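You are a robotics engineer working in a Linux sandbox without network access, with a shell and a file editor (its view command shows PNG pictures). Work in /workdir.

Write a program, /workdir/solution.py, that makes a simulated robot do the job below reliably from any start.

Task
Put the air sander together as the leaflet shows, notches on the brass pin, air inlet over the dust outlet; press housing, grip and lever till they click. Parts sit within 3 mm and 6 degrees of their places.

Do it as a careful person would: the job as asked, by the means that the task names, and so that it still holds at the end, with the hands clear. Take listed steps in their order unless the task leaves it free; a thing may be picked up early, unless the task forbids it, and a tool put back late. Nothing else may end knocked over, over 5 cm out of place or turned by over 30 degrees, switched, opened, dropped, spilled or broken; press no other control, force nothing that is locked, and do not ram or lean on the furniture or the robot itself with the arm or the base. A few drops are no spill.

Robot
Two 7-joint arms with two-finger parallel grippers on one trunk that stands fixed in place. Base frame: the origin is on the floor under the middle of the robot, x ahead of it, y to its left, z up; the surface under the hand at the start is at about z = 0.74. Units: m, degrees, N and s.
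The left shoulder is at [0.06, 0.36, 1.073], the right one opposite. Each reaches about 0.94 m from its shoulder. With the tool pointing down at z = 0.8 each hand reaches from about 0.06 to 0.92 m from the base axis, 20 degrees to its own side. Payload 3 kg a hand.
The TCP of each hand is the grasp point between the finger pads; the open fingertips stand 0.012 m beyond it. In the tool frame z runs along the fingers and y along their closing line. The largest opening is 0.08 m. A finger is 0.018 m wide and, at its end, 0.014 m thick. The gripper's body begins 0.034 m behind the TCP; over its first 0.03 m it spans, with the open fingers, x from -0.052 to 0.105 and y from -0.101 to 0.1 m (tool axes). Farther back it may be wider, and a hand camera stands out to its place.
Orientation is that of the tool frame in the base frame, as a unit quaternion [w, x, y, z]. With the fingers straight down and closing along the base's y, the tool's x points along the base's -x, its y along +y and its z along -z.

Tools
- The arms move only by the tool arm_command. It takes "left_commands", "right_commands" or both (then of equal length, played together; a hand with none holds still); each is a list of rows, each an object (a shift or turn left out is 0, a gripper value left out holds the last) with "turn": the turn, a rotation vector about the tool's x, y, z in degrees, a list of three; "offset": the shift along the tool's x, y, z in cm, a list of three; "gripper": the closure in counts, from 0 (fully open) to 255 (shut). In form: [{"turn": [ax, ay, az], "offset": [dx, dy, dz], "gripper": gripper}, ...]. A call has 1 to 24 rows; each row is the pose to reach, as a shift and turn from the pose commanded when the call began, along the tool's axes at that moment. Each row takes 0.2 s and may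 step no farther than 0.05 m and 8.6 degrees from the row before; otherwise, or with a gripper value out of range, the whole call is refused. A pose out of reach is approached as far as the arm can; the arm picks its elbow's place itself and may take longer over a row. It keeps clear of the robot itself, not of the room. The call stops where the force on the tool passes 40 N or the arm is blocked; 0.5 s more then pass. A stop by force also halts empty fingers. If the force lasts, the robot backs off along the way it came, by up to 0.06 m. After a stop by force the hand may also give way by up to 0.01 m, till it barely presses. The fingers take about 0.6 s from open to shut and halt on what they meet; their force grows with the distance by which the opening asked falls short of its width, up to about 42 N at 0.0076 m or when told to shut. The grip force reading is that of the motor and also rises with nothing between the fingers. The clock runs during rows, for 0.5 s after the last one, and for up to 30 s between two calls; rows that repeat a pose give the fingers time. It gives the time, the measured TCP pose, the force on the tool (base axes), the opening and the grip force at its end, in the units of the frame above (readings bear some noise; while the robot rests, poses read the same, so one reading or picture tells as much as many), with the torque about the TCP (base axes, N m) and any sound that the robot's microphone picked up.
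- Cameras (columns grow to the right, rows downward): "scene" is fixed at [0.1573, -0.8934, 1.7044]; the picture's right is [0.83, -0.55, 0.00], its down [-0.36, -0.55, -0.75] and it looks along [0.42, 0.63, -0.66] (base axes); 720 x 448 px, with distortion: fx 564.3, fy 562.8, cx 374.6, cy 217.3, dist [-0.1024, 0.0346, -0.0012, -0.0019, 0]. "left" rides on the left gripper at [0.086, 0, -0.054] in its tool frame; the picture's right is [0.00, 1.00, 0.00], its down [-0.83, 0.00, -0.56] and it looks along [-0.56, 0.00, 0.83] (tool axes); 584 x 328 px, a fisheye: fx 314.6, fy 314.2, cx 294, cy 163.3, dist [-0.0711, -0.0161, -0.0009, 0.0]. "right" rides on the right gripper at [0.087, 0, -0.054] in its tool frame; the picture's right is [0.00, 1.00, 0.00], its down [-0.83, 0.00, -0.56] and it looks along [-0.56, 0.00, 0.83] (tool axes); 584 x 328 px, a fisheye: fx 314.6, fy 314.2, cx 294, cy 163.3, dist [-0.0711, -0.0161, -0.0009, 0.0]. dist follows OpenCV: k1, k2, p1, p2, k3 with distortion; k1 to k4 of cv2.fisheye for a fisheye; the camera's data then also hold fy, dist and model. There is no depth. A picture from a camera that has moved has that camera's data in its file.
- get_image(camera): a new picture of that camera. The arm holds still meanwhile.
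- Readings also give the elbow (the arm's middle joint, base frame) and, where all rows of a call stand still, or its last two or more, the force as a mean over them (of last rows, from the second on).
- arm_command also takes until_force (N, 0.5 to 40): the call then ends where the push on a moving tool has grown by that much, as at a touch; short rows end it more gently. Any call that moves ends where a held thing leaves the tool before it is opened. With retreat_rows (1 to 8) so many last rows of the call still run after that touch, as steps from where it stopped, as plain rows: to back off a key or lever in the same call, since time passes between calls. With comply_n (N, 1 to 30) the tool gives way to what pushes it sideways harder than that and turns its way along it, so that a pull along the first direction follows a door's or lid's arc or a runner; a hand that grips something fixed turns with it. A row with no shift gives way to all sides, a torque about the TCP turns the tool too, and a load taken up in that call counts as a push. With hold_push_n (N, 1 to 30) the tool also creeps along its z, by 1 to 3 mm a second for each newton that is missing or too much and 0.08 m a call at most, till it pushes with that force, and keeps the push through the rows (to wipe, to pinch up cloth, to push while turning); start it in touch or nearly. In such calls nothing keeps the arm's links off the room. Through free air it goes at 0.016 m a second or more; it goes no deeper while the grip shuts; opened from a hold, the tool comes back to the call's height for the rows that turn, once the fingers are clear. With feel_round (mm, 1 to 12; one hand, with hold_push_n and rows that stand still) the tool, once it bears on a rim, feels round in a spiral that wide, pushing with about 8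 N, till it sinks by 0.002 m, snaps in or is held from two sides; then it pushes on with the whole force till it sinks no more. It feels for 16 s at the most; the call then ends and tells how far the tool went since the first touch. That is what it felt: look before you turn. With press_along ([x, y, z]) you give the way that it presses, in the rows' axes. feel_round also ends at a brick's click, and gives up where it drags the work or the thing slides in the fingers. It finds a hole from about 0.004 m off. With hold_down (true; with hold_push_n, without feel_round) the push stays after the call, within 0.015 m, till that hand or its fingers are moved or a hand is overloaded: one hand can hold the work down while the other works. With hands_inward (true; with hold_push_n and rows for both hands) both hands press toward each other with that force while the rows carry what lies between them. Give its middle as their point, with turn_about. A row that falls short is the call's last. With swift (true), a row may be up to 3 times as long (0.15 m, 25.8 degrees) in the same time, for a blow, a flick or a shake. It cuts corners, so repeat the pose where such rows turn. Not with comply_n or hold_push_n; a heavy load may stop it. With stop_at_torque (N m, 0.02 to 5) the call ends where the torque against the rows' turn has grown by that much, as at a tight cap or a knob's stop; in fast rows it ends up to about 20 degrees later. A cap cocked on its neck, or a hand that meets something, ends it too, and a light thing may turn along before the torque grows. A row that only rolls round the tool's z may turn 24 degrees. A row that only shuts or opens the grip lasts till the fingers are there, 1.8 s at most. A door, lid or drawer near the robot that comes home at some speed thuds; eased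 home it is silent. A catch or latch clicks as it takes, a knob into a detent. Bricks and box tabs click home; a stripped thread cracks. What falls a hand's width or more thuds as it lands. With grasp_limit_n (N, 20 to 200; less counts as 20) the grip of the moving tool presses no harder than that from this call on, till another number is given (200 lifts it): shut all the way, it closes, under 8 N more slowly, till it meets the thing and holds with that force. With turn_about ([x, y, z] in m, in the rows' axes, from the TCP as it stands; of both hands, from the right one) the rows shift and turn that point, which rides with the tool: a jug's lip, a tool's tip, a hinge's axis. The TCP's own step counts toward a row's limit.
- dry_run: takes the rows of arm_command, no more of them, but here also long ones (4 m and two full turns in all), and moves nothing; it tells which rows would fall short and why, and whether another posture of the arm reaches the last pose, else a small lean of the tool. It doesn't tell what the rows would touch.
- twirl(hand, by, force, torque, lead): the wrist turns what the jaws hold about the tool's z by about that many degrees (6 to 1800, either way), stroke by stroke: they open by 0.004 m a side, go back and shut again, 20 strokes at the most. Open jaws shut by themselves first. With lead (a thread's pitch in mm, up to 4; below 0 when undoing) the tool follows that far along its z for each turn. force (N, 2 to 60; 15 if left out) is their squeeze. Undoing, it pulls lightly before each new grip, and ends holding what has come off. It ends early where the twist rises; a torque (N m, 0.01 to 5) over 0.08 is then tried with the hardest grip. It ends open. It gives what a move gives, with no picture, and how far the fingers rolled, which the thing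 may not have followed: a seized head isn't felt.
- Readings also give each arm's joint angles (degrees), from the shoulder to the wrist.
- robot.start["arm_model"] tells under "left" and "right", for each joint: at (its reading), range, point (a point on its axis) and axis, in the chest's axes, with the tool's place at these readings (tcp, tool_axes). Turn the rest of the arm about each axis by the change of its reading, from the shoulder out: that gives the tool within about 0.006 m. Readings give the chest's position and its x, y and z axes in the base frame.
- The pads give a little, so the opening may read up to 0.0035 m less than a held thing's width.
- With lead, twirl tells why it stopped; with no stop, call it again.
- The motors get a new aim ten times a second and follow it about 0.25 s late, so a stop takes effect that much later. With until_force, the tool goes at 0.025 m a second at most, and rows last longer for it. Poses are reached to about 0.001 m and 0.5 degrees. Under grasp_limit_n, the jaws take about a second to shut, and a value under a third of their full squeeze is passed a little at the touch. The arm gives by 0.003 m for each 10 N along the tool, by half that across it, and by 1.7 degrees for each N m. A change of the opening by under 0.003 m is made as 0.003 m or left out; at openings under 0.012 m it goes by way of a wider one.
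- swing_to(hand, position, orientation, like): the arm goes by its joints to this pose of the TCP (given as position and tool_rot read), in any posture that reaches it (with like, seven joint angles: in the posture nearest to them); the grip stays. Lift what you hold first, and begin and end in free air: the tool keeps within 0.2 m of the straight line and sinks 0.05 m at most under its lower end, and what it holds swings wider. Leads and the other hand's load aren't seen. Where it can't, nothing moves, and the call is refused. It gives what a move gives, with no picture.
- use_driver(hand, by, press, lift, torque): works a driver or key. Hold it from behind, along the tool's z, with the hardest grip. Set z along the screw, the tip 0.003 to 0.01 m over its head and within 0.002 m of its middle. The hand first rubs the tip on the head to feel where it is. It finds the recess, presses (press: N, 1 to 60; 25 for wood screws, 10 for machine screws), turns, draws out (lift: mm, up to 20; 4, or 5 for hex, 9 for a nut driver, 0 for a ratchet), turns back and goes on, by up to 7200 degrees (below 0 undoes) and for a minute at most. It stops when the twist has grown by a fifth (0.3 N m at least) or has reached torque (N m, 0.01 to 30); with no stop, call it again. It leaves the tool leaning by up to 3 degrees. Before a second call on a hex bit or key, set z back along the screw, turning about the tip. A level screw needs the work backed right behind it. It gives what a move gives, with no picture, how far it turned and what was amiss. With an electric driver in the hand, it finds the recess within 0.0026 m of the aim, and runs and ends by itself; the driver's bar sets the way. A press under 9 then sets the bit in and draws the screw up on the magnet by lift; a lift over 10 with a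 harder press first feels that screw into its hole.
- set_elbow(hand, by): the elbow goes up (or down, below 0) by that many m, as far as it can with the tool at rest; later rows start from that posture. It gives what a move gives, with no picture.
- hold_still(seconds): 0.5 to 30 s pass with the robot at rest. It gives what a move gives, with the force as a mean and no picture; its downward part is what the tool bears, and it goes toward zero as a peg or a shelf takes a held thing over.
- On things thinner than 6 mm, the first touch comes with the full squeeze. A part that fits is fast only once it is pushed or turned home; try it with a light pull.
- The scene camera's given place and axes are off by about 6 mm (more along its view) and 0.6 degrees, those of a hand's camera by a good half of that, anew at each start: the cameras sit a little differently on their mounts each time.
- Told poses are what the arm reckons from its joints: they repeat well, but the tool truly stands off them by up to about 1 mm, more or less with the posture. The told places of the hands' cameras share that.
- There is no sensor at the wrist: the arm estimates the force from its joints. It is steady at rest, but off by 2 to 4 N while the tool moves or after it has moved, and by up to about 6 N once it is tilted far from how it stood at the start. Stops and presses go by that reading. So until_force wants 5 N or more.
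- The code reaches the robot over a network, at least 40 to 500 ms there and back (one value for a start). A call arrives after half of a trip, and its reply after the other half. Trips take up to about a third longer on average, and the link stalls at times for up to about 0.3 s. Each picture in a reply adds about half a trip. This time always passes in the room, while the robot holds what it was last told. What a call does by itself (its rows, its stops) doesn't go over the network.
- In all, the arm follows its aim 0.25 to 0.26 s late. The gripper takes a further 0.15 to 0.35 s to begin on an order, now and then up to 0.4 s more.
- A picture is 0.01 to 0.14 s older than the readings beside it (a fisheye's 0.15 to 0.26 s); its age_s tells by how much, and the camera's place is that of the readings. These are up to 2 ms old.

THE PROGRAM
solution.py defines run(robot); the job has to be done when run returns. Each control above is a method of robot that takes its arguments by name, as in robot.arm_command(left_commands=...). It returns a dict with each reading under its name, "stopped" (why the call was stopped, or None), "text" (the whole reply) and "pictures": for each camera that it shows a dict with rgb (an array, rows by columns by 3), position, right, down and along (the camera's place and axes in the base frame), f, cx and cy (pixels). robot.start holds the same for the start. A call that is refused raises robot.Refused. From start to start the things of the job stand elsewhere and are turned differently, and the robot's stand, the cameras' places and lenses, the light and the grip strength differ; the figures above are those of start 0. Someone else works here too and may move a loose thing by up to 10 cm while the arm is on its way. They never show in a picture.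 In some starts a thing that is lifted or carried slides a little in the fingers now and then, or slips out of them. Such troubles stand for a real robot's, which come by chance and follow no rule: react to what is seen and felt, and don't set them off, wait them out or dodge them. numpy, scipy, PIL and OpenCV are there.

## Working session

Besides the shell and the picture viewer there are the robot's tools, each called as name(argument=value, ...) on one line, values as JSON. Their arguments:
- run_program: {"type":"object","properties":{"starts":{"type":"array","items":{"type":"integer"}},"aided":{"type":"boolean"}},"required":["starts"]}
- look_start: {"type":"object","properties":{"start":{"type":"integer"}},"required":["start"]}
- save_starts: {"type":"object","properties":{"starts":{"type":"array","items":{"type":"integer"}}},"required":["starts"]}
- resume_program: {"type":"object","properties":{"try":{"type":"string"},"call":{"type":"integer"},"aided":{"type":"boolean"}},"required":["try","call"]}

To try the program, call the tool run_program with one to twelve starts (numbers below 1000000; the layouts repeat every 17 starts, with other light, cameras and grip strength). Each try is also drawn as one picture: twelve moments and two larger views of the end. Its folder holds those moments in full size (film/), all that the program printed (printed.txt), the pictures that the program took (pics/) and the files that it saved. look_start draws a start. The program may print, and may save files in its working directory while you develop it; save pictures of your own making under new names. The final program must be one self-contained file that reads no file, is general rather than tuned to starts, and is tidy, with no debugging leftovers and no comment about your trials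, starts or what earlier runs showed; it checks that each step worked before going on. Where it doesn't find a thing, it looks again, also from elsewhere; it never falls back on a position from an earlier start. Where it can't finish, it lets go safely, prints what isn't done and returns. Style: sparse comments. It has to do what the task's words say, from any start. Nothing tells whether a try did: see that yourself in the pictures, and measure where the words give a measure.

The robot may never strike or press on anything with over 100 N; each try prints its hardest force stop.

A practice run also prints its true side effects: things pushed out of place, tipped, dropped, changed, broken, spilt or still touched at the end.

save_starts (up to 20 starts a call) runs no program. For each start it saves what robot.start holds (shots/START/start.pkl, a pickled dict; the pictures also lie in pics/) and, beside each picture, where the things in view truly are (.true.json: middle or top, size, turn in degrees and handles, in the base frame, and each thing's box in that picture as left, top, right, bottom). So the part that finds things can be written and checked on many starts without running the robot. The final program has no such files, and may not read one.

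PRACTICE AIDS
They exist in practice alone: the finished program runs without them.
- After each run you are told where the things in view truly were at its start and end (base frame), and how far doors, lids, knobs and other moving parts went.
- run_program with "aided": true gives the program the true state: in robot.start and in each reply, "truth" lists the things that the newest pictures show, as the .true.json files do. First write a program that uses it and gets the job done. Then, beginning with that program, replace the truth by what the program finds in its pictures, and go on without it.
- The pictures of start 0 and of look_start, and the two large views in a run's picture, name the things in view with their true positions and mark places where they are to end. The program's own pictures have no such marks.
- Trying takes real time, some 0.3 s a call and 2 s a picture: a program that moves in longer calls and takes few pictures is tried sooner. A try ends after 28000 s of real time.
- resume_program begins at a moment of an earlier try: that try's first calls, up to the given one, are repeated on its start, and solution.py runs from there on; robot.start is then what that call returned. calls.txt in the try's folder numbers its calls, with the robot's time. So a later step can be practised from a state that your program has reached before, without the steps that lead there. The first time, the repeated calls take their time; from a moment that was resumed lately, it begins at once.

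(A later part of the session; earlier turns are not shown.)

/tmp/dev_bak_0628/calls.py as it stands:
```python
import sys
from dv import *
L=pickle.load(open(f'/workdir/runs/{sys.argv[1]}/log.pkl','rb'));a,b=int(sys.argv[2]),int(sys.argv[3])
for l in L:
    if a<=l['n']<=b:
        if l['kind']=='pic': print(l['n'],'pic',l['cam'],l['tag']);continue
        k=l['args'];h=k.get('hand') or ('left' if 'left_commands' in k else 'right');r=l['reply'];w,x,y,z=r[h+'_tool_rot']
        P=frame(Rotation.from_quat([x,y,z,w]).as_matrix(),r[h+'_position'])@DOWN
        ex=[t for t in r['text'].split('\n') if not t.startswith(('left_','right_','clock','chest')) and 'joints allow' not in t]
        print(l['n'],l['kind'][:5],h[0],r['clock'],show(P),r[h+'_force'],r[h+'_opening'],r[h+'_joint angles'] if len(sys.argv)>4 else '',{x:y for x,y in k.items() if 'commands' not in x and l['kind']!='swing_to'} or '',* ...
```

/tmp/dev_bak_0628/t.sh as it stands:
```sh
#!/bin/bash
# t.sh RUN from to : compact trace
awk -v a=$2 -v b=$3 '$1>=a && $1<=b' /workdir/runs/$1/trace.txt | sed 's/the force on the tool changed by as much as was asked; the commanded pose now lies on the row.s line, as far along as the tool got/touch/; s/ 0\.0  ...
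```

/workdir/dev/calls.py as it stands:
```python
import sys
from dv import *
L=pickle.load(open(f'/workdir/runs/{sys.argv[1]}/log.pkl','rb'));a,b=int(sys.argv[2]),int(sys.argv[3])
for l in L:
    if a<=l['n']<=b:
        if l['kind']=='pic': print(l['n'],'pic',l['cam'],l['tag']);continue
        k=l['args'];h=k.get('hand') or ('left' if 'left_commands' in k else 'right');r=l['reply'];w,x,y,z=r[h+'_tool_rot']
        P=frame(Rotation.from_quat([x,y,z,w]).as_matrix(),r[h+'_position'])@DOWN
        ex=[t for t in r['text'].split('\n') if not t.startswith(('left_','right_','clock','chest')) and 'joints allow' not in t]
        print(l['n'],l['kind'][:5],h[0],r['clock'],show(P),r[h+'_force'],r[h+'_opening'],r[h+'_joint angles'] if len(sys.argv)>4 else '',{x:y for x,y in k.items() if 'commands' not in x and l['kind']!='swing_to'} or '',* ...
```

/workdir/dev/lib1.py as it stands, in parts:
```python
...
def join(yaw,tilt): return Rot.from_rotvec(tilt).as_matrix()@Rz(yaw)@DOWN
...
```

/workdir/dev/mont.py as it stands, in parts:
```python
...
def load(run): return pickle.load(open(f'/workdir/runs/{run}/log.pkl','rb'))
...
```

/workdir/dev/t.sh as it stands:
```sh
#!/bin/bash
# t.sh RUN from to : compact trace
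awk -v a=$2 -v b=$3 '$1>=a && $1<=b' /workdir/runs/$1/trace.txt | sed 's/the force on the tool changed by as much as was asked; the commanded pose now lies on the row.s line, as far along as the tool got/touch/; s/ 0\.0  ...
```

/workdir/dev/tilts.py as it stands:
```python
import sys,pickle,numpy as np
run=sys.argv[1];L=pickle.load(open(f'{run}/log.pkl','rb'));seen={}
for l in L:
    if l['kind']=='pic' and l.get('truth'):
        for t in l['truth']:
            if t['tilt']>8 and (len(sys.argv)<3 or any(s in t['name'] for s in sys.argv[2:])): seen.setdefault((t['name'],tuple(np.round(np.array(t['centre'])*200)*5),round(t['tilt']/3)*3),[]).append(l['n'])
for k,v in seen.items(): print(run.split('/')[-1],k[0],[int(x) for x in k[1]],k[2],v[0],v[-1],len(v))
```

run_program(starts=[17,18,19,20,21,22,23,24,25,26,27,28], aided=true)

```text
start 17: the program ran to its end; ended at 2311 s after 1436 calls; force stops 0; side effects: none; picture: runs/023_start17/film.png
truly, at the start (base frame, m): sander base middle [0.656, -0.051, 0.788], turned -99.0 degrees; end plate middle [0.563, 0.099, 0.745], turned -100.0 degrees; end plate middle [0.541, 0.342, 0.745], turned 62.0 degrees; motor cylinder middle [0.654, 0.23, 0.753], turned -79.0 degrees; slotted rotor middle [0.746, 0.102, 0.753], turned -36.0 degrees; rotor vane middle [0.789, -0.114, 0.759], turned -89.0 degrees; rotor vane middle [0.79, -0.154, 0.759], turned -89.0 degrees; rotor vane middle [0.791, -0.194, 0.759], turned -89.0 degrees; rotor vane middle [0.792, -0.234, 0.759], turned -89.0 degrees; rotor vane middle [0.792, -0.274, 0.759], turned -89.0 degrees; ball bearing middle [0.737, 0.24, 0.744], turned 42.0 degrees; sander housing middle [0.502, -0.186, 0.774], turned 83.0 degrees;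 palm grip middle [0.802, 0.321, 0.749], turned 60.0 degrees; throttle lever middle [0.832, -0.37, 0.746], turned 162.0 degrees; lever rest middle [0.7, -0.285, 0.747], turned -90.0 degrees; vane stand middle [0.791, -0.194, 0.747], turned -89.0 degrees
truly, at the end (base frame, m): sander base middle [0.579, -0.058, 0.788], turned -99.0 degrees; sander housing middle [0.576, -0.075, 0.814], turned -98.0 degrees; palm grip middle [0.58, -0.047, 0.842], turned 5.0 degrees; throttle lever middle [0.577, -0.069, 0.852], turned -98.0 degrees
the base is not where it was
test drop: plate 74
the plate has slipped out of the fingers
test drop: rotor 200
the rotor has slipped out of the fingers
test drop: vane 110
the vane has slipped out of the fingers
the hand met something on its way to the vane
the vane cannot be reached
test drop: vane 81
the vane has slipped out of the fingers
the vane cannot be reached
the hand met something on its way to the vane
the vane cannot be reached
the vane cannot be reached
FAILED vane 5 no vane can be found
test drop: plate 200
the plate has slipped out of the fingers
test drop: bearing 101
the bearing has slipped out of the fingers
test drop: housing 169
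the housing has slipped out of the fingers
test drop: grip 200
the grip has slipped out of the fingers
test drop: lever 200
the lever has slipped out of the fingers
the sander is assembled
calls 1436 clock 2310.5

start 18: the program ran to its end; ended at 1169 s after 726 calls; force stops 0; side effects: none; picture: runs/023_start18/film.png
truly, at the start (base frame, m): sander base middle [0.404, 0.088, 0.788], turned 85.0 degrees; end plate middle [0.752, 0.33, 0.745], turned 152.0 degrees; end plate middle [0.583, 0.157, 0.745], turned -105.0 degrees; motor cylinder middle [0.482, 0.285, 0.753], turned 42.0 degrees; slotted rotor middle [0.725, 0.231, 0.753], turned -118.0 degrees; rotor vane middle [0.671, -0.01, 0.759], turned -85.0 degrees; rotor vane middle [0.674, -0.05, 0.759], turned -85.0 degrees; rotor vane middle [0.677, -0.09, 0.759], turned -85.0 degrees; rotor vane middle [0.681, -0.13, 0.759], turned -85.0 degrees; rotor vane middle [0.684, -0.17, 0.759], turned -85.0 degrees; ball bearing middle [0.408, 0.255, 0.744], turned -19.0 degrees; sander housing middle [0.424, -0.199, 0.774], turned -107.0 degrees; palm grip middle [0.61, 0.336, 0.749], turned 19.0 degrees; throttle lever middle [0.652, -0.332, 0.746], turned 0.0 degrees; lever rest middle [0.6, -0.235, 0.747], turned -90.0 degrees; vane stand middle [0.677, -0.09, 0.747], turned -85.0 degrees
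truly, at the end (base frame, m): sander base middle [0.405, 0.088, 0.788], turned 85.0 degrees; sander housing middle [0.406, 0.104, 0.814], turned 85.0 degrees; palm grip middle [0.404, 0.076, 0.842], turned -24.0 degrees; throttle lever middle [0.406, 0.098, 0.852], turned 85.0 degrees
test drop: plate 134
the plate has slipped out of the fingers
test drop: rotor 165
the rotor has slipped out of the fingers
test drop: bearing 161
the bearing has slipped out of the fingers
test drop: housing 200
the housing has slipped out of the fingers
test drop: grip 200
the grip has slipped out of the fingers
test drop: lever 166
the lever has slipped out of the fingers
the sander is assembled
calls 726 clock 1169.3

start 19: the program ran to its end; ended at 1431 s after 831 calls; force stops 0; side effects: none; picture: runs/023_start19/film.png
truly, at the start (base frame, m): sander base middle [0.495, -0.155, 0.788], turned -135.0 degrees; end plate middle [0.376, 0.228, 0.745], turned -152.0 degrees; end plate middle [0.626, 0.077, 0.745], turned -8.0 degrees; motor cylinder middle [0.392, 0.05, 0.753], turned -110.0 degrees; slotted rotor middle [0.592, -0.014, 0.753], turned 92.0 degrees; rotor vane middle [0.701, -0.225, 0.759], turned -92.0 degrees; rotor vane middle [0.699, -0.265, 0.759], turned -92.0 degrees; rotor vane middle [0.698, -0.305, 0.759], turned -92.0 degrees; rotor vane middle [0.697, -0.345, 0.759], turned -92.0 degrees; rotor vane middle [0.695, -0.385, 0.759], turned -92.0 degrees; ball bearing middle [0.519, 0.029, 0.744], turned 36.0 degrees; sander housing middle [0.426, -0.353, 0.774], turned 62.0 degrees; palm grip middle [0.731, 0.105, 0.749], turned 139.0 degrees; throttle lever middle [0.673, -0.125, 0.746], turned -157.0 degrees; lever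 rest middle [0.6, -0.385, 0.747], turned -90.0 degrees; vane stand middle [0.698, -0.305, 0.747], turned -92.0 degrees
truly, at the end (base frame, m): sander base middle [0.496, -0.156, 0.788], turned -135.0 degrees; sander housing middle [0.484, -0.168, 0.814], turned -135.0 degrees; palm grip middle [0.504, -0.147, 0.842], turned 108.0 degrees; throttle lever middle [0.489, -0.163, 0.852], turned -135.0 degrees; lever rest middle [0.6, -0.385, 0.747], turned -90.0 degrees
test drop: vane 200
the vane has slipped out of the fingers
test drop: vane 200
the vane has slipped out of the fingers
test drop: bearing 152
the bearing has slipped out of the fingers
test drop: housing 183
the housing has slipped out of the fingers
test drop: grip 115
the grip has slipped out of the fingers
test drop: lever 200
the lever has slipped out of the fingers
the sander is assembled
calls 831 clock 1430.5

start 20: the program ran to its end; ended at 1558 s after 939 calls; force stops 0; side effects: none; picture: runs/023_start20/film.png
truly, at the start (base frame, m): sander base middle [0.507, 0.096, 0.788], turned -49.0 degrees; end plate middle [0.799, 0.306, 0.745], turned -41.0 degrees; end plate middle [0.565, 0.25, 0.745], turned -25.0 degrees; motor cylinder middle [0.646, 0.044, 0.753], turned 97.0 degrees; slotted rotor middle [0.485, 0.319, 0.753], turned 104.0 degrees; rotor vane middle [0.751, -0.129, 0.759], turned -89.0 degrees; rotor vane middle [0.751, -0.169, 0.759], turned -89.0 degrees; rotor vane middle [0.751, -0.209, 0.759], turned -89.0 degrees; rotor vane middle [0.752, -0.249, 0.759], turned -89.0 degrees; rotor vane middle [0.752, -0.289, 0.759], turned -89.0 degrees; ball bearing middle [0.639, 0.131, 0.744], turned 48.0 degrees; sander housing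 middle [0.7, -0.04, 0.774], turned -4.0 degrees; palm grip middle [0.741, 0.212, 0.749], turned -156.0 degrees; throttle lever middle [0.614, -0.204, 0.746], turned 101.0 degrees; lever rest middle [0.65, -0.285, 0.747], turned -90.0 degrees; vane stand middle [0.751, -0.209, 0.747], turned -89.0 degrees
truly, at the end (base frame, m): sander base middle [0.506, 0.098, 0.788], turned -49.0 degrees; sander housing middle [0.517, 0.085, 0.814], turned -49.0 degrees; palm grip middle [0.498, 0.107, 0.842], turned -161.0 degrees; throttle lever middle [0.513, 0.09, 0.852], turned -49.0 degrees
test drop: cylinder 200
the cylinder has slipped out of the fingers
test drop: vane 200
the vane has slipped out of the fingers
the vane has slipped out of the fingers
test drop: vane 183
the vane has slipped out of the fingers
the bearing has slipped out of the fingers
test drop: housing 200
the housing has slipped out of the fingers
the housing does not go on
test drop: grip 200
the grip has slipped out of the fingers
the sander is assembled
calls 939 clock 1558.5

start 21: the program ran to its end; ended at 1820 s after 1052 calls; force stops 1, the hardest at 40 N; side effects: none; picture: runs/023_start21/film.png
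truly, at the start (base frame, m): sander base middle [0.422, 0.062, 0.788], turned 167.0 degrees; end plate middle [0.794, 0.375, 0.745], turned -135.0 degrees; end plate middle [0.484, 0.426, 0.745], turned -61.0 degrees; motor cylinder middle [0.555, 0.32, 0.753], turned -99.0 degrees; slotted rotor middle [0.69, 0.153, 0.753], turned -17.0 degrees; rotor vane middle [0.661, 0.003, 0.759], turned -120.0 degrees; rotor vane middle [0.641, -0.031, 0.759], turned -120.0 degrees; rotor vane middle [0.621, -0.066, 0.759], turned -120.0 degrees; rotor vane middle [0.601, -0.101, 0.759], turned -120.0 degrees; rotor vane middle [0.582, -0.135, 0.759], turned -120.0 degrees; ball bearing middle [0.631, 0.21, 0.744], turned 143.0 degrees; sander housing middle [0.376, -0.119, 0.774], turned -162.0 degrees; palm grip middle [0.689, 0.313, 0.749], turned 5.0 degrees; throttle lever middle [0.683, -0.244, 0.746], turned -11.0 degrees; vane stand middle [0.621, -0.066, 0.747], turned -120.0 degrees; lever rest middle [0.6, -0.235, 0.747], turned -90.0 degrees
truly, at the end (base frame, m): sander base middle [0.423, 0.063, 0.788], turned 168.0 degrees; sander housing middle [0.407, 0.067, 0.814], turned 167.0 degrees; palm grip middle [0.435, 0.06, 0.842], turned 53.0 degrees; throttle lever middle [0.413, 0.065, 0.852], turned 167.0 degrees
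test drop: plate 200
the plate has slipped out of the fingers
test drop: cylinder 200
the cylinder has slipped out of the fingers
test drop: vane 174
the vane has slipped out of the fingers
the fingers missed the vane
the right arm fell short
the hand met something on its way to the vane
test drop: bearing 152
the bearing has slipped out of the fingers
the housing is not where it was
test drop: grip 138
the grip has slipped out of the fingers
the grip is not where it was
the grip is not where it was
the grip is not where it was
the grip is not where it was
the grip is not where it was
the grip is not where it was
the grip is not where it was
test drop: lever 200
the lever has slipped out of the fingers
the lever does not go on
the sander is assembled
calls 1051 clock 1820.1

start 22: the program ran to its end; ended at 1681 s after 914 calls; force stops 0; side effects: none; picture: runs/023_start22/film.png
truly, at the start (base frame, m): sander base middle [0.511, 0.048, 0.788], turned -85.0 degrees; end plate middle [0.712, 0.266, 0.745], turned -48.0 degrees; end plate middle [0.696, 0.445, 0.745], turned -6.0 degrees; motor cylinder middle [0.778, 0.179, 0.753], turned 28.0 degrees; slotted rotor middle [0.643, 0.176, 0.753], turned 172.0 degrees; rotor vane middle [0.802, -0.06, 0.759], turned -92.0 degrees; rotor vane middle [0.801, -0.1, 0.759], turned -92.0 degrees; rotor vane middle [0.799, -0.14, 0.759], turned -92.0 degrees; rotor vane middle [0.798, -0.18, 0.759], turned -92.0 degrees; rotor vane middle [0.796, -0.22, 0.759], turned -92.0 degrees; ball bearing middle [0.633, 0.263, 0.744], turned -158.0 degrees; sander housing middle [0.725, 0.068, 0.774], turned 88.0 degrees; palm grip middle [0.543, 0.2, 0.749], turned 13.0 degrees; throttle lever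 middle [0.64, 0.044, 0.746], turned -105.0 degrees; lever rest middle [0.7, -0.235, 0.747], turned -90.0 degrees; vane stand middle [0.799, -0.14, 0.747], turned -92.0 degrees
truly, at the end (base frame, m): sander base middle [0.511, 0.048, 0.788], turned -85.0 degrees; sander housing middle [0.513, 0.031, 0.814], turned -85.0 degrees; palm grip middle [0.51, 0.06, 0.842], turned -23.0 degrees; throttle lever middle [0.512, 0.038, 0.852], turned -84.0 degrees
test drop: plate 200
the plate has slipped out of the fingers
test drop: rotor 95
the rotor has slipped out of the fingers
test drop: cylinder 200
the cylinder has slipped out of the fingers
test drop: vane 167
the vane has slipped out of the fingers
test drop: vane 96
the vane has slipped out of the fingers
the vane has slipped out of the fingers
the right arm was stopped on its way
test drop: bearing 114
the bearing has slipped out of the fingers
the fingers missed the bearing
the bearing has slipped out of the fingers
test drop: grip 137
the grip has slipped out of the fingers
test drop: lever 200
the lever has slipped out of the fingers
the sander is assembled
calls 914 clock 1680.9

start 23: the program ran to its end; ended at 1805 s after 1077 calls; force stops 0; side effects: none; picture: runs/023_start23/film.png
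truly, at the start (base frame, m): sander base middle [0.653, 0.038, 0.788], turned -84.0 degrees; end plate middle [0.768, 0.02, 0.745], turned -166.0 degrees; end plate middle [0.492, 0.168, 0.745], turned 178.0 degrees; motor cylinder middle [0.734, 0.19, 0.753], turned 32.0 degrees; slotted rotor middle [0.588, 0.179, 0.753], turned -70.0 degrees; rotor vane middle [0.83, -0.054, 0.759], turned -88.0 degrees; rotor vane middle [0.831, -0.094, 0.759], turned -88.0 degrees; rotor vane middle [0.832, -0.134, 0.759], turned -88.0 degrees; rotor vane middle [0.833, -0.174, 0.759], turned -88.0 degrees; rotor vane middle [0.834, -0.213, 0.759], turned -88.0 degrees; ball bearing middle [0.713, 0.377, 0.744], turned -119.0 degrees; sander housing middle [0.705, -0.126, 0.774], turned -108.0 degrees; palm grip middle [0.832, 0.316, 0.749], turned -171.0 degrees; throttle lever middle [0.575, -0.202, 0.746], turned -104.0 degrees; lever rest middle [0.75, -0.235, 0.747], turned -90.0 degrees; vane stand middle [0.832, -0.134, 0.747], turned -88.0 degrees
truly, at the end (base frame, m): sander base middle [0.654, 0.038, 0.788], turned -84.0 degrees; sander housing middle [0.655, 0.021, 0.814], turned -85.0 degrees; palm grip middle [0.652, 0.049, 0.842], turned 150.0 degrees; throttle lever middle [0.655, 0.028, 0.852], turned -85.0 degrees
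test drop: rotor 200
the rotor has slipped out of the fingers
the cylinder is not where it was
test drop: cylinder 201
the cylinder has slipped out of the fingers
the vane has slipped out of the fingers
the vane has slipped out of the fingers
the vane has slipped out of the fingers
test drop: bearing 72
the bearing has slipped out of the fingers
test drop: housing 200
the housing has slipped out of the fingers
the hand met something on its way to the housing
the hand met something on its way to the housing
the hand met something on its way to the housing
test drop: lever 79
the lever has slipped out of the fingers
the sander is assembled
calls 1077 clock 1805.2

start 24: the program ran to its end; ended at 1409 s after 841 calls; force stops 0; side effects: none; picture: runs/023_start24/film.png
truly, at the start (base frame, m): sander base middle [0.529, -0.007, 0.788], turned 4.0 degrees; end plate middle [0.542, 0.243, 0.745], turned 11.0 degrees; end plate middle [0.522, 0.114, 0.745], turned 76.0 degrees; motor cylinder middle [0.677, 0.107, 0.753], turned 123.0 degrees; slotted rotor middle [0.675, 0.266, 0.753], turned -123.0 degrees; rotor vane middle [0.793, -0.157, 0.759], turned -82.0 degrees; rotor vane middle [0.798, -0.197, 0.759], turned -82.0 degrees; rotor vane middle [0.804, -0.237, 0.759], turned -82.0 degrees; rotor vane middle [0.81, -0.276, 0.759], turned -82.0 degrees; rotor vane middle [0.816, -0.316, 0.759], turned -82.0 degrees; ball bearing middle [0.753, 0.138, 0.744], turned 29.0 degrees; sander housing middle [0.549, -0.181, 0.774], turned 152.0 degrees; palm grip middle [0.587, 0.392, 0.749], turned 93.0 degrees; throttle lever middle [0.673, 0.02, 0.746], turned -114.0 degrees; lever rest middle [0.7, -0.285, 0.747], turned -90.0 degrees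; leaflet middle [0.972, 0.126, 0.873], turned -87.0 degrees
truly, at the end (base frame, m): sander base middle [0.529, -0.007, 0.788], turned 5.0 degrees; sander housing middle [0.546, -0.006, 0.814], turned 4.0 degrees; palm grip middle [0.517, -0.008, 0.842], turned 99.0 degrees; throttle lever middle [0.539, -0.006, 0.852], turned 4.0 degrees
test drop: cylinder 111
the cylinder has slipped out of the fingers
the cylinder has slipped out of the fingers
the cylinder has slipped out of the fingers
test drop: vane 99
the vane has slipped out of the fingers
test drop: vane 90
the vane has slipped out of the fingers
test drop: bearing 200
the bearing has slipped out of the fingers
test drop: housing 147
the housing has slipped out of the fingers
test drop: lever 130
the lever has slipped out of the fingers
the sander is assembled
calls 841 clock 1408.8

start 25: the program ran to its end; ended at 1388 s after 845 calls; force stops 0; side effects: none; picture: runs/023_start25/film.png
truly, at the start (base frame, m): sander base middle [0.63, 0.027, 0.788], turned -73.0 degrees; end plate middle [0.37, 0.348, 0.745], turned 38.0 degrees; end plate middle [0.441, 0.155, 0.745], turned -171.0 degrees; motor cylinder middle [0.496, 0.071, 0.753], turned 149.0 degrees; slotted rotor middle [0.581, -0.178, 0.753], turned -72.0 degrees; rotor vane middle [0.682, -0.108, 0.759], turned -90.0 degrees; rotor vane middle [0.682, -0.148, 0.759], turned -90.0 degrees; rotor vane middle [0.682, -0.188, 0.759], turned -90.0 degrees; rotor vane middle [0.683, -0.228, 0.759], turned -90.0 degrees; rotor vane middle [0.683, -0.268, 0.759], turned -90.0 degrees; ball bearing middle [0.584, 0.423, 0.744], turned 67.0 degrees; sander housing middle [0.412, 0.022, 0.774], turned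 88.0 degrees; palm grip middle [0.571, 0.303, 0.749], turned -135.0 degrees; throttle lever middle [0.727, -0.386, 0.746], turned 20.0 degrees; lever rest middle [0.6, -0.285, 0.747], turned -90.0 degrees; vane stand middle [0.682, -0.188, 0.747], turned -90.0 degrees
truly, at the end (base frame, m): sander base middle [0.631, 0.027, 0.788], turned -73.0 degrees; sander housing middle [0.636, 0.011, 0.814], turned -72.0 degrees; palm grip middle [0.628, 0.039, 0.842], turned -161.0 degrees; throttle lever middle [0.635, 0.018, 0.852], turned -73.0 degrees; lever rest middle [0.6, -0.285, 0.747], turned -90.0 degrees
test drop: rotor 126
the rotor has slipped out of the fingers
test drop: cylinder 201
the cylinder has slipped out of the fingers
test drop: vane 103
the vane has slipped out of the fingers
test drop: vane 97
the vane has slipped out of the fingers
test drop: bearing 131
the bearing has slipped out of the fingers
test drop: housing 200
the housing has slipped out of the fingers
test drop: grip 200
the grip has slipped out of the fingers
test drop: lever 200
the lever has slipped out of the fingers
the sander is assembled
calls 845 clock 1387.5

start 26: the program ran to its end; ended at 1901 s after 1144 calls; force stops 0; side effects: none; picture: runs/023_start26/film.png
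truly, at the start (base frame, m): sander base middle [0.531, -0.077, 0.788], turned -85.0 degrees; end plate middle [0.503, 0.184, 0.745], turned 126.0 degrees; end plate middle [0.411, 0.241, 0.745], turned 82.0 degrees; motor cylinder middle [0.691, -0.043, 0.753], turned -9.0 degrees; slotted rotor middle [0.669, 0.117, 0.753], turned 26.0 degrees; rotor vane middle [0.689, -0.188, 0.759], turned -88.0 degrees; rotor vane middle [0.69, -0.228, 0.759], turned -88.0 degrees; rotor vane middle [0.692, -0.268, 0.759], turned -88.0 degrees; rotor vane middle [0.693, -0.308, 0.759], turned -88.0 degrees; rotor vane middle [0.695, -0.348, 0.759], turned -88.0 degrees; ball bearing middle [0.576, 0.246, 0.744], turned -126.0 degrees; sander housing middle [0.572, -0.234, 0.774], turned 130.0 degrees; palm grip middle [0.583, 0.08, 0.749], turned 148.0 degrees; throttle lever middle [0.777, -0.31, 0.746], turned -13.0 degrees; lever rest middle [0.6, -0.335, 0.747], turned -90.0 degrees; vane stand middle [0.692, -0.268, 0.747], turned -88.0 degrees
truly, at the end (base frame, m): sander base middle [0.532, -0.076, 0.788], turned -85.0 degrees; sander housing middle [0.533, -0.093, 0.814], turned -85.0 degrees; palm grip middle [0.531, -0.065, 0.842], turned -43.0 degrees; throttle lever middle [0.532, -0.087, 0.852], turned -84.0 degrees; lever rest middle [0.6, -0.335, 0.747], turned -90.0 degrees
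test drop: plate 201
the plate has slipped out of the fingers
test drop: rotor 200
the rotor has slipped out of the fingers
test drop: cylinder 200
the cylinder has slipped out of the fingers
test drop: vane 200
the vane has slipped out of the fingers
test drop: vane 150
the vane has slipped out of the fingers
test drop: vane 83
the vane has slipped out of the fingers
test drop: bearing 136
the bearing has slipped out of the fingers
test drop: housing 200
the housing has slipped out of the fingers
the fingers missed the grip
test drop: grip 145
the grip has slipped out of the fingers
the grip is not where it was
the grip is not where it was
the grip is not where it was
the grip is not where it was
the grip is not where it was
the grip is not where it was
the grip is not where it was
the grip is not where it was
the grip is not where it was
the grip is not where it was
the fingers missed the grip
the grip is not where it was
the grip is not where it was
the grip is not where it was
test drop: lever 200
the lever has slipped out of the fingers
the sander is assembled
calls 1144 clock 1901.2

start 27: the program ran to its end; ended at 1810 s after 1082 calls; force stops 0; side effects: none; picture: runs/023_start27/film.png
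truly, at the start (base frame, m): sander base middle [0.474, 0.074, 0.788], turned -162.0 degrees; end plate middle [0.522, 0.234, 0.745], turned 128.0 degrees; end plate middle [0.634, 0.303, 0.745], turned 8.0 degrees; motor cylinder middle [0.72, 0.318, 0.753], turned -93.0 degrees; slotted rotor middle [0.395, 0.372, 0.753], turned 9.0 degrees; rotor vane middle [0.679, -0.029, 0.759], turned -85.0 degrees; rotor vane middle [0.683, -0.068, 0.759], turned -85.0 degrees; rotor vane middle [0.687, -0.108, 0.759], turned -85.0 degrees; rotor vane middle [0.69, -0.148, 0.759], turned -85.0 degrees; rotor vane middle [0.694, -0.188, 0.759], turned -85.0 degrees; ball bearing middle [0.675, 0.401, 0.744], turned -149.0 degrees; sander housing middle [0.682, 0.099, 0.774], turned -100.0 degrees; palm grip middle [0.55, 0.425, 0.749], turned 107.0 degrees; throttle lever middle [0.669, -0.279, 0.746], turned 80.0 degrees; vane stand middle [0.687, -0.108, 0.747], turned -85.0 degrees; lever rest middle [0.6, -0.235, 0.747], turned -90.0 degrees
truly, at the end (base frame, m): sander base middle [0.476, 0.074, 0.788], turned -160.0 degrees; sander housing middle [0.461, 0.068, 0.814], turned -160.0 degrees; palm grip middle [0.487, 0.078, 0.842], turned -20.0 degrees; throttle lever middle [0.467, 0.071, 0.852], turned -160.0 degrees
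test drop: plate 200
the plate has slipped out of the fingers
the cylinder has slipped out of the fingers
test drop: cylinder 200
the cylinder has slipped out of the fingers
the cylinder does not go on
test drop: vane 111
the vane has slipped out of the fingers
test drop: plate 200
the plate has slipped out of the fingers
the bearing has slipped out of the fingers
test drop: bearing 66
the bearing has slipped out of the fingers
test drop: grip 160
the grip has slipped out of the fingers
the grip is not where it was
the grip is not where it was
the grip is not where it was
the grip is not where it was
the grip is not where it was
the grip is not where it was
the grip is not where it was
the grip is not where it was
the grip is not where it was
test drop: lever 200
the lever has slipped out of the fingers
the lever has slipped out of the fingers
the sander is assembled
calls 1082 clock 1810.0

start 28: the program ran to its end; ended at 1743 s after 1032 calls; force stops 0; side effects: none; picture: runs/023_start28/film.png
truly, at the start (base frame, m): sander base middle [0.552, 0.018, 0.788], turned 27.0 degrees; end plate middle [0.818, 0.286, 0.745], turned 91.0 degrees; end plate middle [0.46, 0.153, 0.745], turned 172.0 degrees; motor cylinder middle [0.688, 0.259, 0.753], turned 97.0 degrees; slotted rotor middle [0.642, 0.155, 0.753], turned 120.0 degrees; rotor vane middle [0.774, -0.01, 0.759], turned -73.0 degrees; rotor vane middle [0.786, -0.049, 0.759], turned -73.0 degrees; rotor vane middle [0.797, -0.087, 0.759], turned -73.0 degrees; rotor vane middle [0.809, -0.125, 0.759], turned -73.0 degrees; rotor vane middle [0.821, -0.163, 0.759], turned -73.0 degrees; ball bearing middle [0.704, 0.166, 0.744], turned 154.0 degrees; sander housing middle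 [0.478, -0.123, 0.774], turned -172.0 degrees; palm grip middle [0.587, 0.407, 0.749], turned 143.0 degrees; throttle lever middle [0.871, -0.332, 0.746], turned 38.0 degrees; lever rest middle [0.7, -0.285, 0.747], turned -90.0 degrees; vane stand middle [0.797, -0.087, 0.747], turned -73.0 degrees
truly, at the end (base frame, m): sander base middle [0.553, 0.018, 0.788], turned 27.0 degrees; sander housing middle [0.568, 0.026, 0.814], turned 27.0 degrees; palm grip middle [0.542, 0.013, 0.842], turned 22.0 degrees; throttle lever middle [0.562, 0.023, 0.852], turned 26.0 degrees
test drop: vane 172
the vane has slipped out of the fingers
the vane has slipped out of the fingers
the vane cannot be reached
the vane cannot be reached
the vane cannot be reached
the bearing is not where it was
test drop: bearing 200
the bearing has slipped out of the fingers
test drop: housing 200
the housing has slipped out of the fingers
the fingers missed the grip
test drop: grip 121
the grip has slipped out of the fingers
the fingers missed the grip
test drop: lever 69
the lever has slipped out of the fingers
the sander is assembled
calls 1032 clock 1743.2
```

```bash
cd /workdir/dev; for s in 21 26 27 28; do python3 tilts.py ../runs/023_start$s grip; done; n=$(grep -n "CHAOS drop grip" ../runs/023_start27/trace.txt | head -1 | awk '{print $2}'); echo $n; ./t.sh 023_start27 $n $((n+75)) 150 | head -70
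```

```text
023_start21 palm grip [625, 315, 750] 180 711 722 4
023_start26 palm grip [630, 40, 750] 180 750 762 4
023_start27 palm grip [585, 450, 750] 180 740 752 4
735
 735 CHAOS drop grip [549.00 424.70 900.34 | -50.1 -0.6 1.2]
 735 X advance Dropped('the grip has slipped out of the fingers')
 735 > advance palm grip
 735 > search grip
 740 > inspect grip[585.94 450.19 740.00 | 0.0]
 748 > relocate grip[585.94 450.19 740.00 | 0.0] (view744 view748)
 748 locate grip -> ([583.58 450.63 758.33 | 170.4 0.0 180.0] 1.00)
 748 = relocate -> True
 748 > pick grip[583.58 450.63 758.00 | 170.4 0.0 180.0] left Grip([0.00 0.00 4.00 | -150.0 0.0 180.0] w54/76 c2.5 0)
 752 settle grip -> ([583.00 450.99 759.06 | 170.4 0.0 180.0] 1.00)
 755 = lower 2.50 7 [ 0 0 1000] -> -0.02
 757 > hand_over left palm grip
 772 = lower 1.50 7 [ 5 -1000 0] -> -0.18
 775 = hand_over -> (right Grip([0.00 0.00 14.00 | 165.0] w54/76 c0.5 0))
 775 > put_aside right
 783 = lower 1.00 6 -> 4.72
 785 > advance palm grip
 785 > inspect grip[488.00 -148.00 740.00 | -75.0]
 794 > relocate grip[488.00 -148.00 740.00 | -75.0] (view790 view794)
 794 locate grip -> ([488.42 -148.33 740.10 | -120.8] 1.00)
 794 = relocate -> True
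 794 settle grip -> ([488.70 -148.00 739.00 | -120.8] 1.00)
 794 > pick grip[488.70 -148.00 739.00 | -120.8] right Grip([0.00 0.00 15.00 | -140.0] w54/80 c0.0 0)
 798 settle grip -> ([488.55 -147.62 739.00 | -120.8] 0.51)
 798 X pick Trouble('the grip is not where it was')
 798 X advance Trouble('the grip is not where it was')
 798 > advance palm grip
 798 > inspect grip[488.70 -148.00 739.00 | -120.8]
 807 > relocate grip[488.70 -148.00 739.00 | -120.8] (view803 view807)
 807 locate grip -> ([488.35 -148.24 740.24 | 157.4] 1.00)
 807 = relocate -> True
 807 settle grip -> ([488.70 -147.78 739.00 | 157.4] 1.00)
 807 > pick grip[488.70 -147.78 739.00 | 157.4] right Grip([0.00 0.00 15.00 | -100.0] w54/80 c0.0 315)
```

```bash
cd /workdir/dev; for s in 26 28; do for n in $(grep "X pick Trouble('the fingers missed the grip" ../runs/023_start$s/trace.txt | awk '{print $1}'); do echo == $s; ./t.sh 023_start$s $((n-10)) $n 150 | tail -8;  python3 calls.py 023_start$s $((n-2)) $((n)) | cut -c1-150; done; done; grep -h "settle grip" ../runs/023_start2[167]/trace.txt | awk '{print $7,$NF}' | sort | uniq -c | awk '{printf "%s %s x%s; ",$2,$3,$1}'
```

```text
== 26
 719 > pick grip[582.43 79.61 740.00 | 0.0] right Grip([0.00 0.00 15.00 | 90.0] w54/80 c0.0 90)
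 723 settle grip -> ([582.89 79.52 740.00 | 0.0] 1.00)
 726 = lower 2.50 7 [ 0 0 1000] -> -0.16
 727 ! stopped in row 2 (right hand): the held thing left the tool; the commanded pose is now the measured one
 728 X pick Trouble('the fingers missed the grip')
 728 X advance Trouble('the fingers missed the grip')
 728 > advance palm grip
 728 > inspect grip[582.89 79.52 740.00 | 0.0]
726 arm_c r 1164.7 [583.20 79.60 754.60 | 89.8 0.1 -0.2] [0.8, -1.0, -1.0] 0.0798  {'until_force': 7}
727 arm_c r 1166.2 [583.20 79.60 754.80 | 89.8 0.1 -0.2] [0.5, -1.5, -0.8] 0.0491   stopped in row 2 (right hand): the held thing left the tool; the c
728 arm_c r 1167.3 [583.20 79.60 754.80 | 89.8 0.1 -0.2] [0.8, -1.4, -1.0] 0.0798  
== 26
 940 settle grip -> ([488.13 162.92 739.00 | 76.4] 0.65)
 947 = lower 2.50 7 [ 0 0 1000] -> 0.39
 948 ! stopped in row 2 (left hand): the held thing left the tool; the commanded pose is now the measured one
 949 X pick Trouble('the fingers missed the grip')
 949 X advance Trouble('the fingers missed the grip')
 949 > advance palm grip
 949 > inspect grip[488.13 162.92 739.00 | 76.4]
947 arm_c l 1547.6 [488.00 163.20 754.00 | 16.3 -0.0 0.2] [0.2, 1.6, 1.8] 0.0779  {'until_force': 7}
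948 arm_c l 1548.9 [487.90 163.30 753.80 | 16.3 -0.0 0.2] [-0.4, 2.4, 2.9] 0.0493   stopped in row 2 (left hand): the held thing left the tool; the co
949 arm_c l 1550.0 [487.80 163.30 753.80 | 16.3 -0.0 0.2] [0.2, 1.7, 1.7] 0.0798  
== 28
 860 > pick grip[586.23 407.44 740.00 | 0.0] left Grip([0.00 0.00 15.00 | -50.0] w54/80 c0.0 270)
 864 settle grip -> ([586.19 407.26 740.00 | 0.0] 1.00)
 867 = lower 2.50 7 [ 0 0 1000] -> 0.04
 868 ! stopped in row 2 (left hand): the held thing left the tool; the commanded pose is now the measured one
 869 X pick Trouble('the fingers missed the grip')
 869 X advance Trouble('the fingers missed the grip')
 869 > advance palm grip
 869 > inspect grip[586.19 407.26 740.00 | 0.0]
867 arm_c l 1473.2 [586.10 407.70 754.70 | -49.9 0.1 -0.3] [0.0, 0.8, 0.9] 0.0795  {'until_force': 7}
868 arm_c l 1474.6 [586.10 407.60 754.80 | -49.9 0.1 -0.3] [0.3, 1.0, 0.6] 0.0477   stopped in row 2 (left hand): the held thing left the tool; the co
869 arm_c l 1475.8 [586.10 407.70 754.80 | -49.9 0.1 -0.3] [0.3, 1.1, 0.9] 0.08  
== 28
 898 > pick grip[588.53 399.47 739.00 | -122.0] left Grip([0.00 0.00 15.00 | 40.0] w54/80 c0.0 180)
 902 settle grip -> ([588.45 399.46 739.00 | -122.0] 0.70)
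 905 = lower 2.50 7 [ 0 0 1000] -> -0.06
 906 ! stopped in row 2 (left hand): the held thing left the tool; the commanded pose is now the measured one
 907 X pick Trouble('the fingers missed the grip')
 907 X advance Trouble('the fingers missed the grip')
 907 > advance palm grip
 907 > inspect grip[588.45 399.46 739.00 | -122.0]
905 arm_c l 1532.6 [587.90 399.30 753.60 | -82.2 -0.3 0.1] [-0.3, -0.4, 3.1] 0.0798  {'until_force': 7}
906 arm_c l 1533.8 [588.00 399.30 753.80 | -82.2 -0.3 0.1] [0.0, -0.7, 3.4] 0.0478   stopped in row 2 (left hand): the held thing left the tool; the c
907 arm_c l 1535.0 [587.90 399.30 753.80 | -82.2 -0.3 0.1] [-0.3, -0.5, 3.4] 0.08  
739.00 0.50) x2; 739.00 0.51) x5; 739.00 0.52) x6; 739.00 0.53) x5; 739.00 0.54) x5; 739.00 0.55) x2; 739.00 0.56) x2; 739.00 0.57) x1; 739.00 0.59) x1; 739.00 0.60) x1; 739.00 0.64) x1; 739.00 0.65) x1; 739.00 0.71) x1; 739.00 0.99) x6; 739.00 1.00) x27; 740.00 0.98) x1; 740.00 1.00) x7; 759.06 1.00) x1; 759.07 0.99) x1; 759.19 1.00) x1; 
```

```bash
cd /workdir/dev; python3 - <<'E'
import pickle,numpy as np
for run,ns in (('023_start28',(867,868,869,906)),):
    L=pickle.load(open(f'../runs/{run}/log.pkl','rb'))
    for l in L:
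        if l['kind']!='pic' and l['n'] in ns[1:2]: print(l['n'],l['args'],l['reply']['text'][:1200])
    for l in L:
        if l['kind']=='arm_command':
            h='left' if 'left_commands' in l['args'] else 'right';rows=l['args'][h+'_commands']
            if rows[0].get('gripper')==83: print(l['n'],l['reply'][h+'_opening'],l['reply'][h+'_finger_force'],l['reply']['stopped'])
    for l in L:
        if l['kind']=='pic' and 860<l['n']<920:
            print(l['n'],[(t['centre'],t['size'],t['tilt']) for t in l['truth'] if 'grip' in t['name']])
E
for r in ../runs/01[6-8]* ../runs/02[0-3]*; do grep -H "fingers missed" $r/trace.txt | grep "X advance" | awk '{print $1,$2,$NF}' | sed 's/..\/runs\///; s/\/trace.txt//' | tr '\n' ' '; done; python3 pics.py 1.3 4 023_start28:864,873,902,911
```

```text
868 {'left_commands': [{'offset': [0.0, 0.0, 0.0], 'turn': [0.0, 0.0, 0.0], 'gripper': 83}, {'offset': [0.0, 0.0, 0.0], 'turn': [0.0, 0.0, 0.0], 'gripper': 83}]} clock: 1474.6
left_position: [0.5861, 0.4076, 0.7548]
left_tool_rot: [-0.002, 0.422, 0.907, -0.002]
left_force: [0.3, 1.0, 0.6]
left_mean force: [0.12, 0.93, 0.94]
left_ft_torque: [-0.12, -0.12, 0.05]
left_opening: 0.0477
left_finger_force: 15.3
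left_joint angles: [-5.6, 31.9, 0.4, 128.9, -0.5, 19.5, -54.7]
left_elbow: [0.2959, 0.3832, 1.2978]
right_position: [0.3499, -0.4999, 1.0504]
right_tool_rot: [0.0, -0.001, 1.0, 0.0]
right_force: [-1.3, 0.7, -1.3]
right_mean force: [-1.23, 0.68, -1.33]
right_ft_torque: [-0.11, 0.06, -0.08]
right_opening: 0.0669
right_finger_force: 0.0
right_joint angles: [-25.6, -40.7, -0.2, 158.9, -0.1, 61.8, -25.8]
right_elbow: [-0.0689, -0.2979, 1.3658]
left joints allow a turn about the tool's z of: [190.0, -220.0]
chest position: [0.0001, 0.0, 1.073]
chest axes: [[1.0, 0.0, 0.0], [0.0, 1.0, 0.0], [0.0, 0.0, 1.0]]
stopped in row 2 (left hand): the held thing left the tool; the commanded pose is now the measured one
124 0.0541 0.1 None
868 0.0477 15.3 stopped in row 2 (left hand): the held thing left the tool; the commanded pose is now the measured one
882 0.053 6.0 stopped in row 1 (left hand): the held thing left the tool; the commanded pose is now the measured one
906 0.0478 15.7 stopped in row 2 (left hand): the held thing left the tool; the commanded pose is now the measured one
920 0.0526 1.3 stopped in row 2 (left hand): the held thing left the tool; the commanded pose is now the measured one
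864 [([0.587, 0.407, 0.749], [0.059, 0.059, 0.018], 0)]
874 [([0.587, 0.407, 0.749], [0.059, 0.059, 0.018], 0)]
878 [([0.587, 0.407, 0.749], [0.059, 0.059, 0.018], 0)]
883 [([0.587, 0.407, 0.749], [0.059, 0.059, 0.018], 0)]
891 [([0.589, 0.4, 0.749], [0.059, 0.059, 0.018], 0)]
894 [([0.589, 0.4, 0.749], [0.059, 0.059, 0.018], 0)]
898 [([0.589, 0.4, 0.749], [0.059, 0.059, 0.018], 0)]
902 [([0.589, 0.4, 0.749], [0.059, 0.059, 0.018], 0)]
912 [([0.588, 0.4, 0.749], [0.059, 0.059, 0.018], 0)]
916 [([0.588, 0.4, 0.749], [0.059, 0.059, 0.018], 0)]
020_start16: 848 grip') 020_start8: 630 plate') 023_start21: 399 vane') 023_start22: 606 bearing') 023_start26: 728 grip') 023_start26: 949 grip') 023_start28: 869 grip') 023_start28: 907 grip') 
```

```bash
cd /workdir/dev; cat > gr.py <<'E'
import pickle,sys
run=sys.argv[1];L=[l for l in pickle.load(open(f'{run}/log.pkl','rb')) if l['kind']!='pic']
for i,l in enumerate(L):
    if l['kind']=='arm_command':
        h='left' if 'left_commands' in l['args'] else 'right';rows=l['args'][h+'_commands']
        if rows[0].get('gripper')==83 and len(rows)==2:
            print(run[-11:],l['n'],' '.join(f"{m['reply'][h+'_opening']*1e3:.1f}/{m['reply'][h+'_finger_force']:.0f}{'!' if m['reply']['stopped'] and 'left the' in m['reply']['stopped'] else ''}" for m in L[i:i+9]))
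E
for r in ../runs/018* ../runs/023*; do python3 gr.py $r; done; grep -n -i "soft\|squeez\|54" /workdir/dev/m7_job.py
```

```text
/018_start0 448 54.4/3 54.4/3 54.4/4 54.4/3 54.4/4 54.4/4 54.4/4 54.4/3 56.9/14
018_start14 585 54.5/5 54.5/4 54.5/4 54.5/5 54.5/5 54.5/5 54.5/4 57.2/16 58.1/22
/018_start6 542 54.7/3 54.7/3 54.7/3 54.7/3 54.7/3 54.7/4 54.7/3 54.7/3 58.2/21
023_start17 1236 54.6/4 54.6/4 54.6/3 54.6/3 54.6/4 68.6/0 68.6/0 68.6/0 68.6/0
023_start17 1263 54.8/4 54.8/4 54.8/4 54.8/4 54.8/4 54.8/4 54.8/4 57.0/12 57.9/19
023_start18 569 55.1/3 55.1/4 55.1/3 55.1/4 69.1/0 69.1/0 69.1/0 69.1/0 79.9/0
023_start18 594 55.1/4 55.1/4 55.1/3 55.1/4 55.1/4 55.1/4 55.1/4 57.2/11 58.1/16
023_start19 695 54.5/3 54.8/4 68.6/0 68.6/0 68.6/0 68.6/0 68.6/0 79.7/0 79.7/0
023_start19 719 53.2/5! 52.9/5 52.9/4 52.9/4 52.9/4 52.9/4 52.9/4 52.9/4 57.8/19
023_start20 850 54.9/4 54.9/4 54.9/4 54.9/4 68.9/0 68.9/0 68.9/0 68.9/0 79.9/0
023_start20 876 55.0/5 55.0/4 55.0/4 55.0/4 55.0/4 55.0/4 55.0/4 58.2/22 58.3/22
023_start21 702 53.8/5! 53.8/5 68.9/0 68.9/0 68.9/0 68.9/0 68.9/0 79.8/0 79.8/0
023_start21 726 52.9/7! 52.9/6 52.9/7 52.9/6 52.9/6 52.9/7 52.9/6 52.9/6 52.9/6
023_start21 745 53.2/3 53.8/6 53.8/5 53.8/6 53.8/6 53.8/6 53.8/6 53.5/5 53.5/5
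023_start21 867 54.9/4 54.9/4 54.9/4 54.9/4 54.9/4 54.9/4 54.9/3 58.0/22 58.0/22
023_start22 727 54.5/3 54.5/4 68.5/0 68.5/0 68.5/0 68.5/0 68.5/0 79.6/0 79.6/0
023_start22 751 54.5/4 54.5/4 54.5/4 54.5/4 54.5/4 54.5/4 54.5/4 54.6/4 54.5/4
023_start22 768 54.6/2 54.9/4 54.9/3 54.9/4 54.9/3 54.9/3 54.9/4 54.9/4 54.9/4
023_start22 800 54.7/4 54.9/4 54.9/4 54.9/4 54.9/4 54.9/3 54.9/4 58.0/23 58.0/23
023_start23 982 54.9/3 54.9/3 54.9/3 54.9/3 54.9/3 54.9/3 54.9/3 54.9/4 58.2/19
023_start24 670 55.1/3 55.1/3 55.1/4 54.8/4 54.8/4 54.8/4 54.8/4 54.8/4 57.1/13
023_start25 664 54.8/3 54.8/4 54.8/4 54.8/4 68.9/0 68.9/0 68.9/0 68.9/0 79.9/0
023_start25 689 54.8/4 54.8/4 54.8/4 54.8/4 54.8/3 54.8/4 54.8/4 58.3/23 58.3/23
023_start26 727 49.1/14! 79.8/0 79.8/0 79.8/0 79.8/0 79.8/0 79.8/0 79.8/0 79.8/0
023_start26 741 52.7/7! 52.5/6 68.7/0 68.7/0 68.7/0 68.7/0 68.7/0 79.6/0 79.6/0
023_start26 766 54.8/4 54.8/3 54.8/4 54.8/4 54.8/3 54.8/3 54.8/4 54.8/4 54.8/4
023_start26 783 54.6/2 54.8/3 54.8/3 54.8/4 55.0/4 55.0/4 55.0/4 55.0/4 55.0/4
023_start26 948 49.3/15! 79.8/0 79.8/0 79.8/0 79.8/0 79.8/0 79.8/0 79.8/0 79.8/0
023_start26 1008 52.7/6! 52.7/6 52.7/7 52.7/6 52.7/6 52.7/7 52.7/6 56.7/18 58.4/19
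023_start27 731 55.2/4 55.2/4 68.2/0 68.2/0 68.2/0 68.2/0 68.2/0 80.0/0 80.0/0
023_start27 756 55.2/4 55.2/4 55.2/4 55.2/4 55.2/4 55.2/4 55.2/4 55.2/3 55.2/4
023_start27 773 54.9/3 55.5/4 55.5/4 55.5/4 55.5/4 55.5/4 55.2/4 55.2/4 55.2/4
023_start27 921 54.9/5 54.9/4 54.9/4 54.9/4 54.9/4 54.9/4 54.9/4 57.3/12 58.3/16
023_start28 868 47.7/15! 80.0/0 80.0/0 80.0/0 80.0/0 80.0/0 80.0/0 80.0/0 80.0/0
023_start28 882 53.0/6! 53.0/5 69.0/0 69.0/0 69.0/0 69.0/0 69.0/0 79.8/0 79.8/0
023_start28 906 47.8/16! 80.0/0 80.0/0 80.0/0 80.0/0 80.0/0 80.0/0 80.0/0 80.0/0
023_start28 920 52.6/1! 53.6/6 53.6/5 53.6/5 53.6/6 53.6/5 53.6/5 53.6/5 58.1/28
167:        ahead = 0.68 * (height + 54) - 86
534:        # The palm grip is soft, so it gets only a light squeeze.
535:        arm.set_opening(54 if kind == 'grip' else 0)
```

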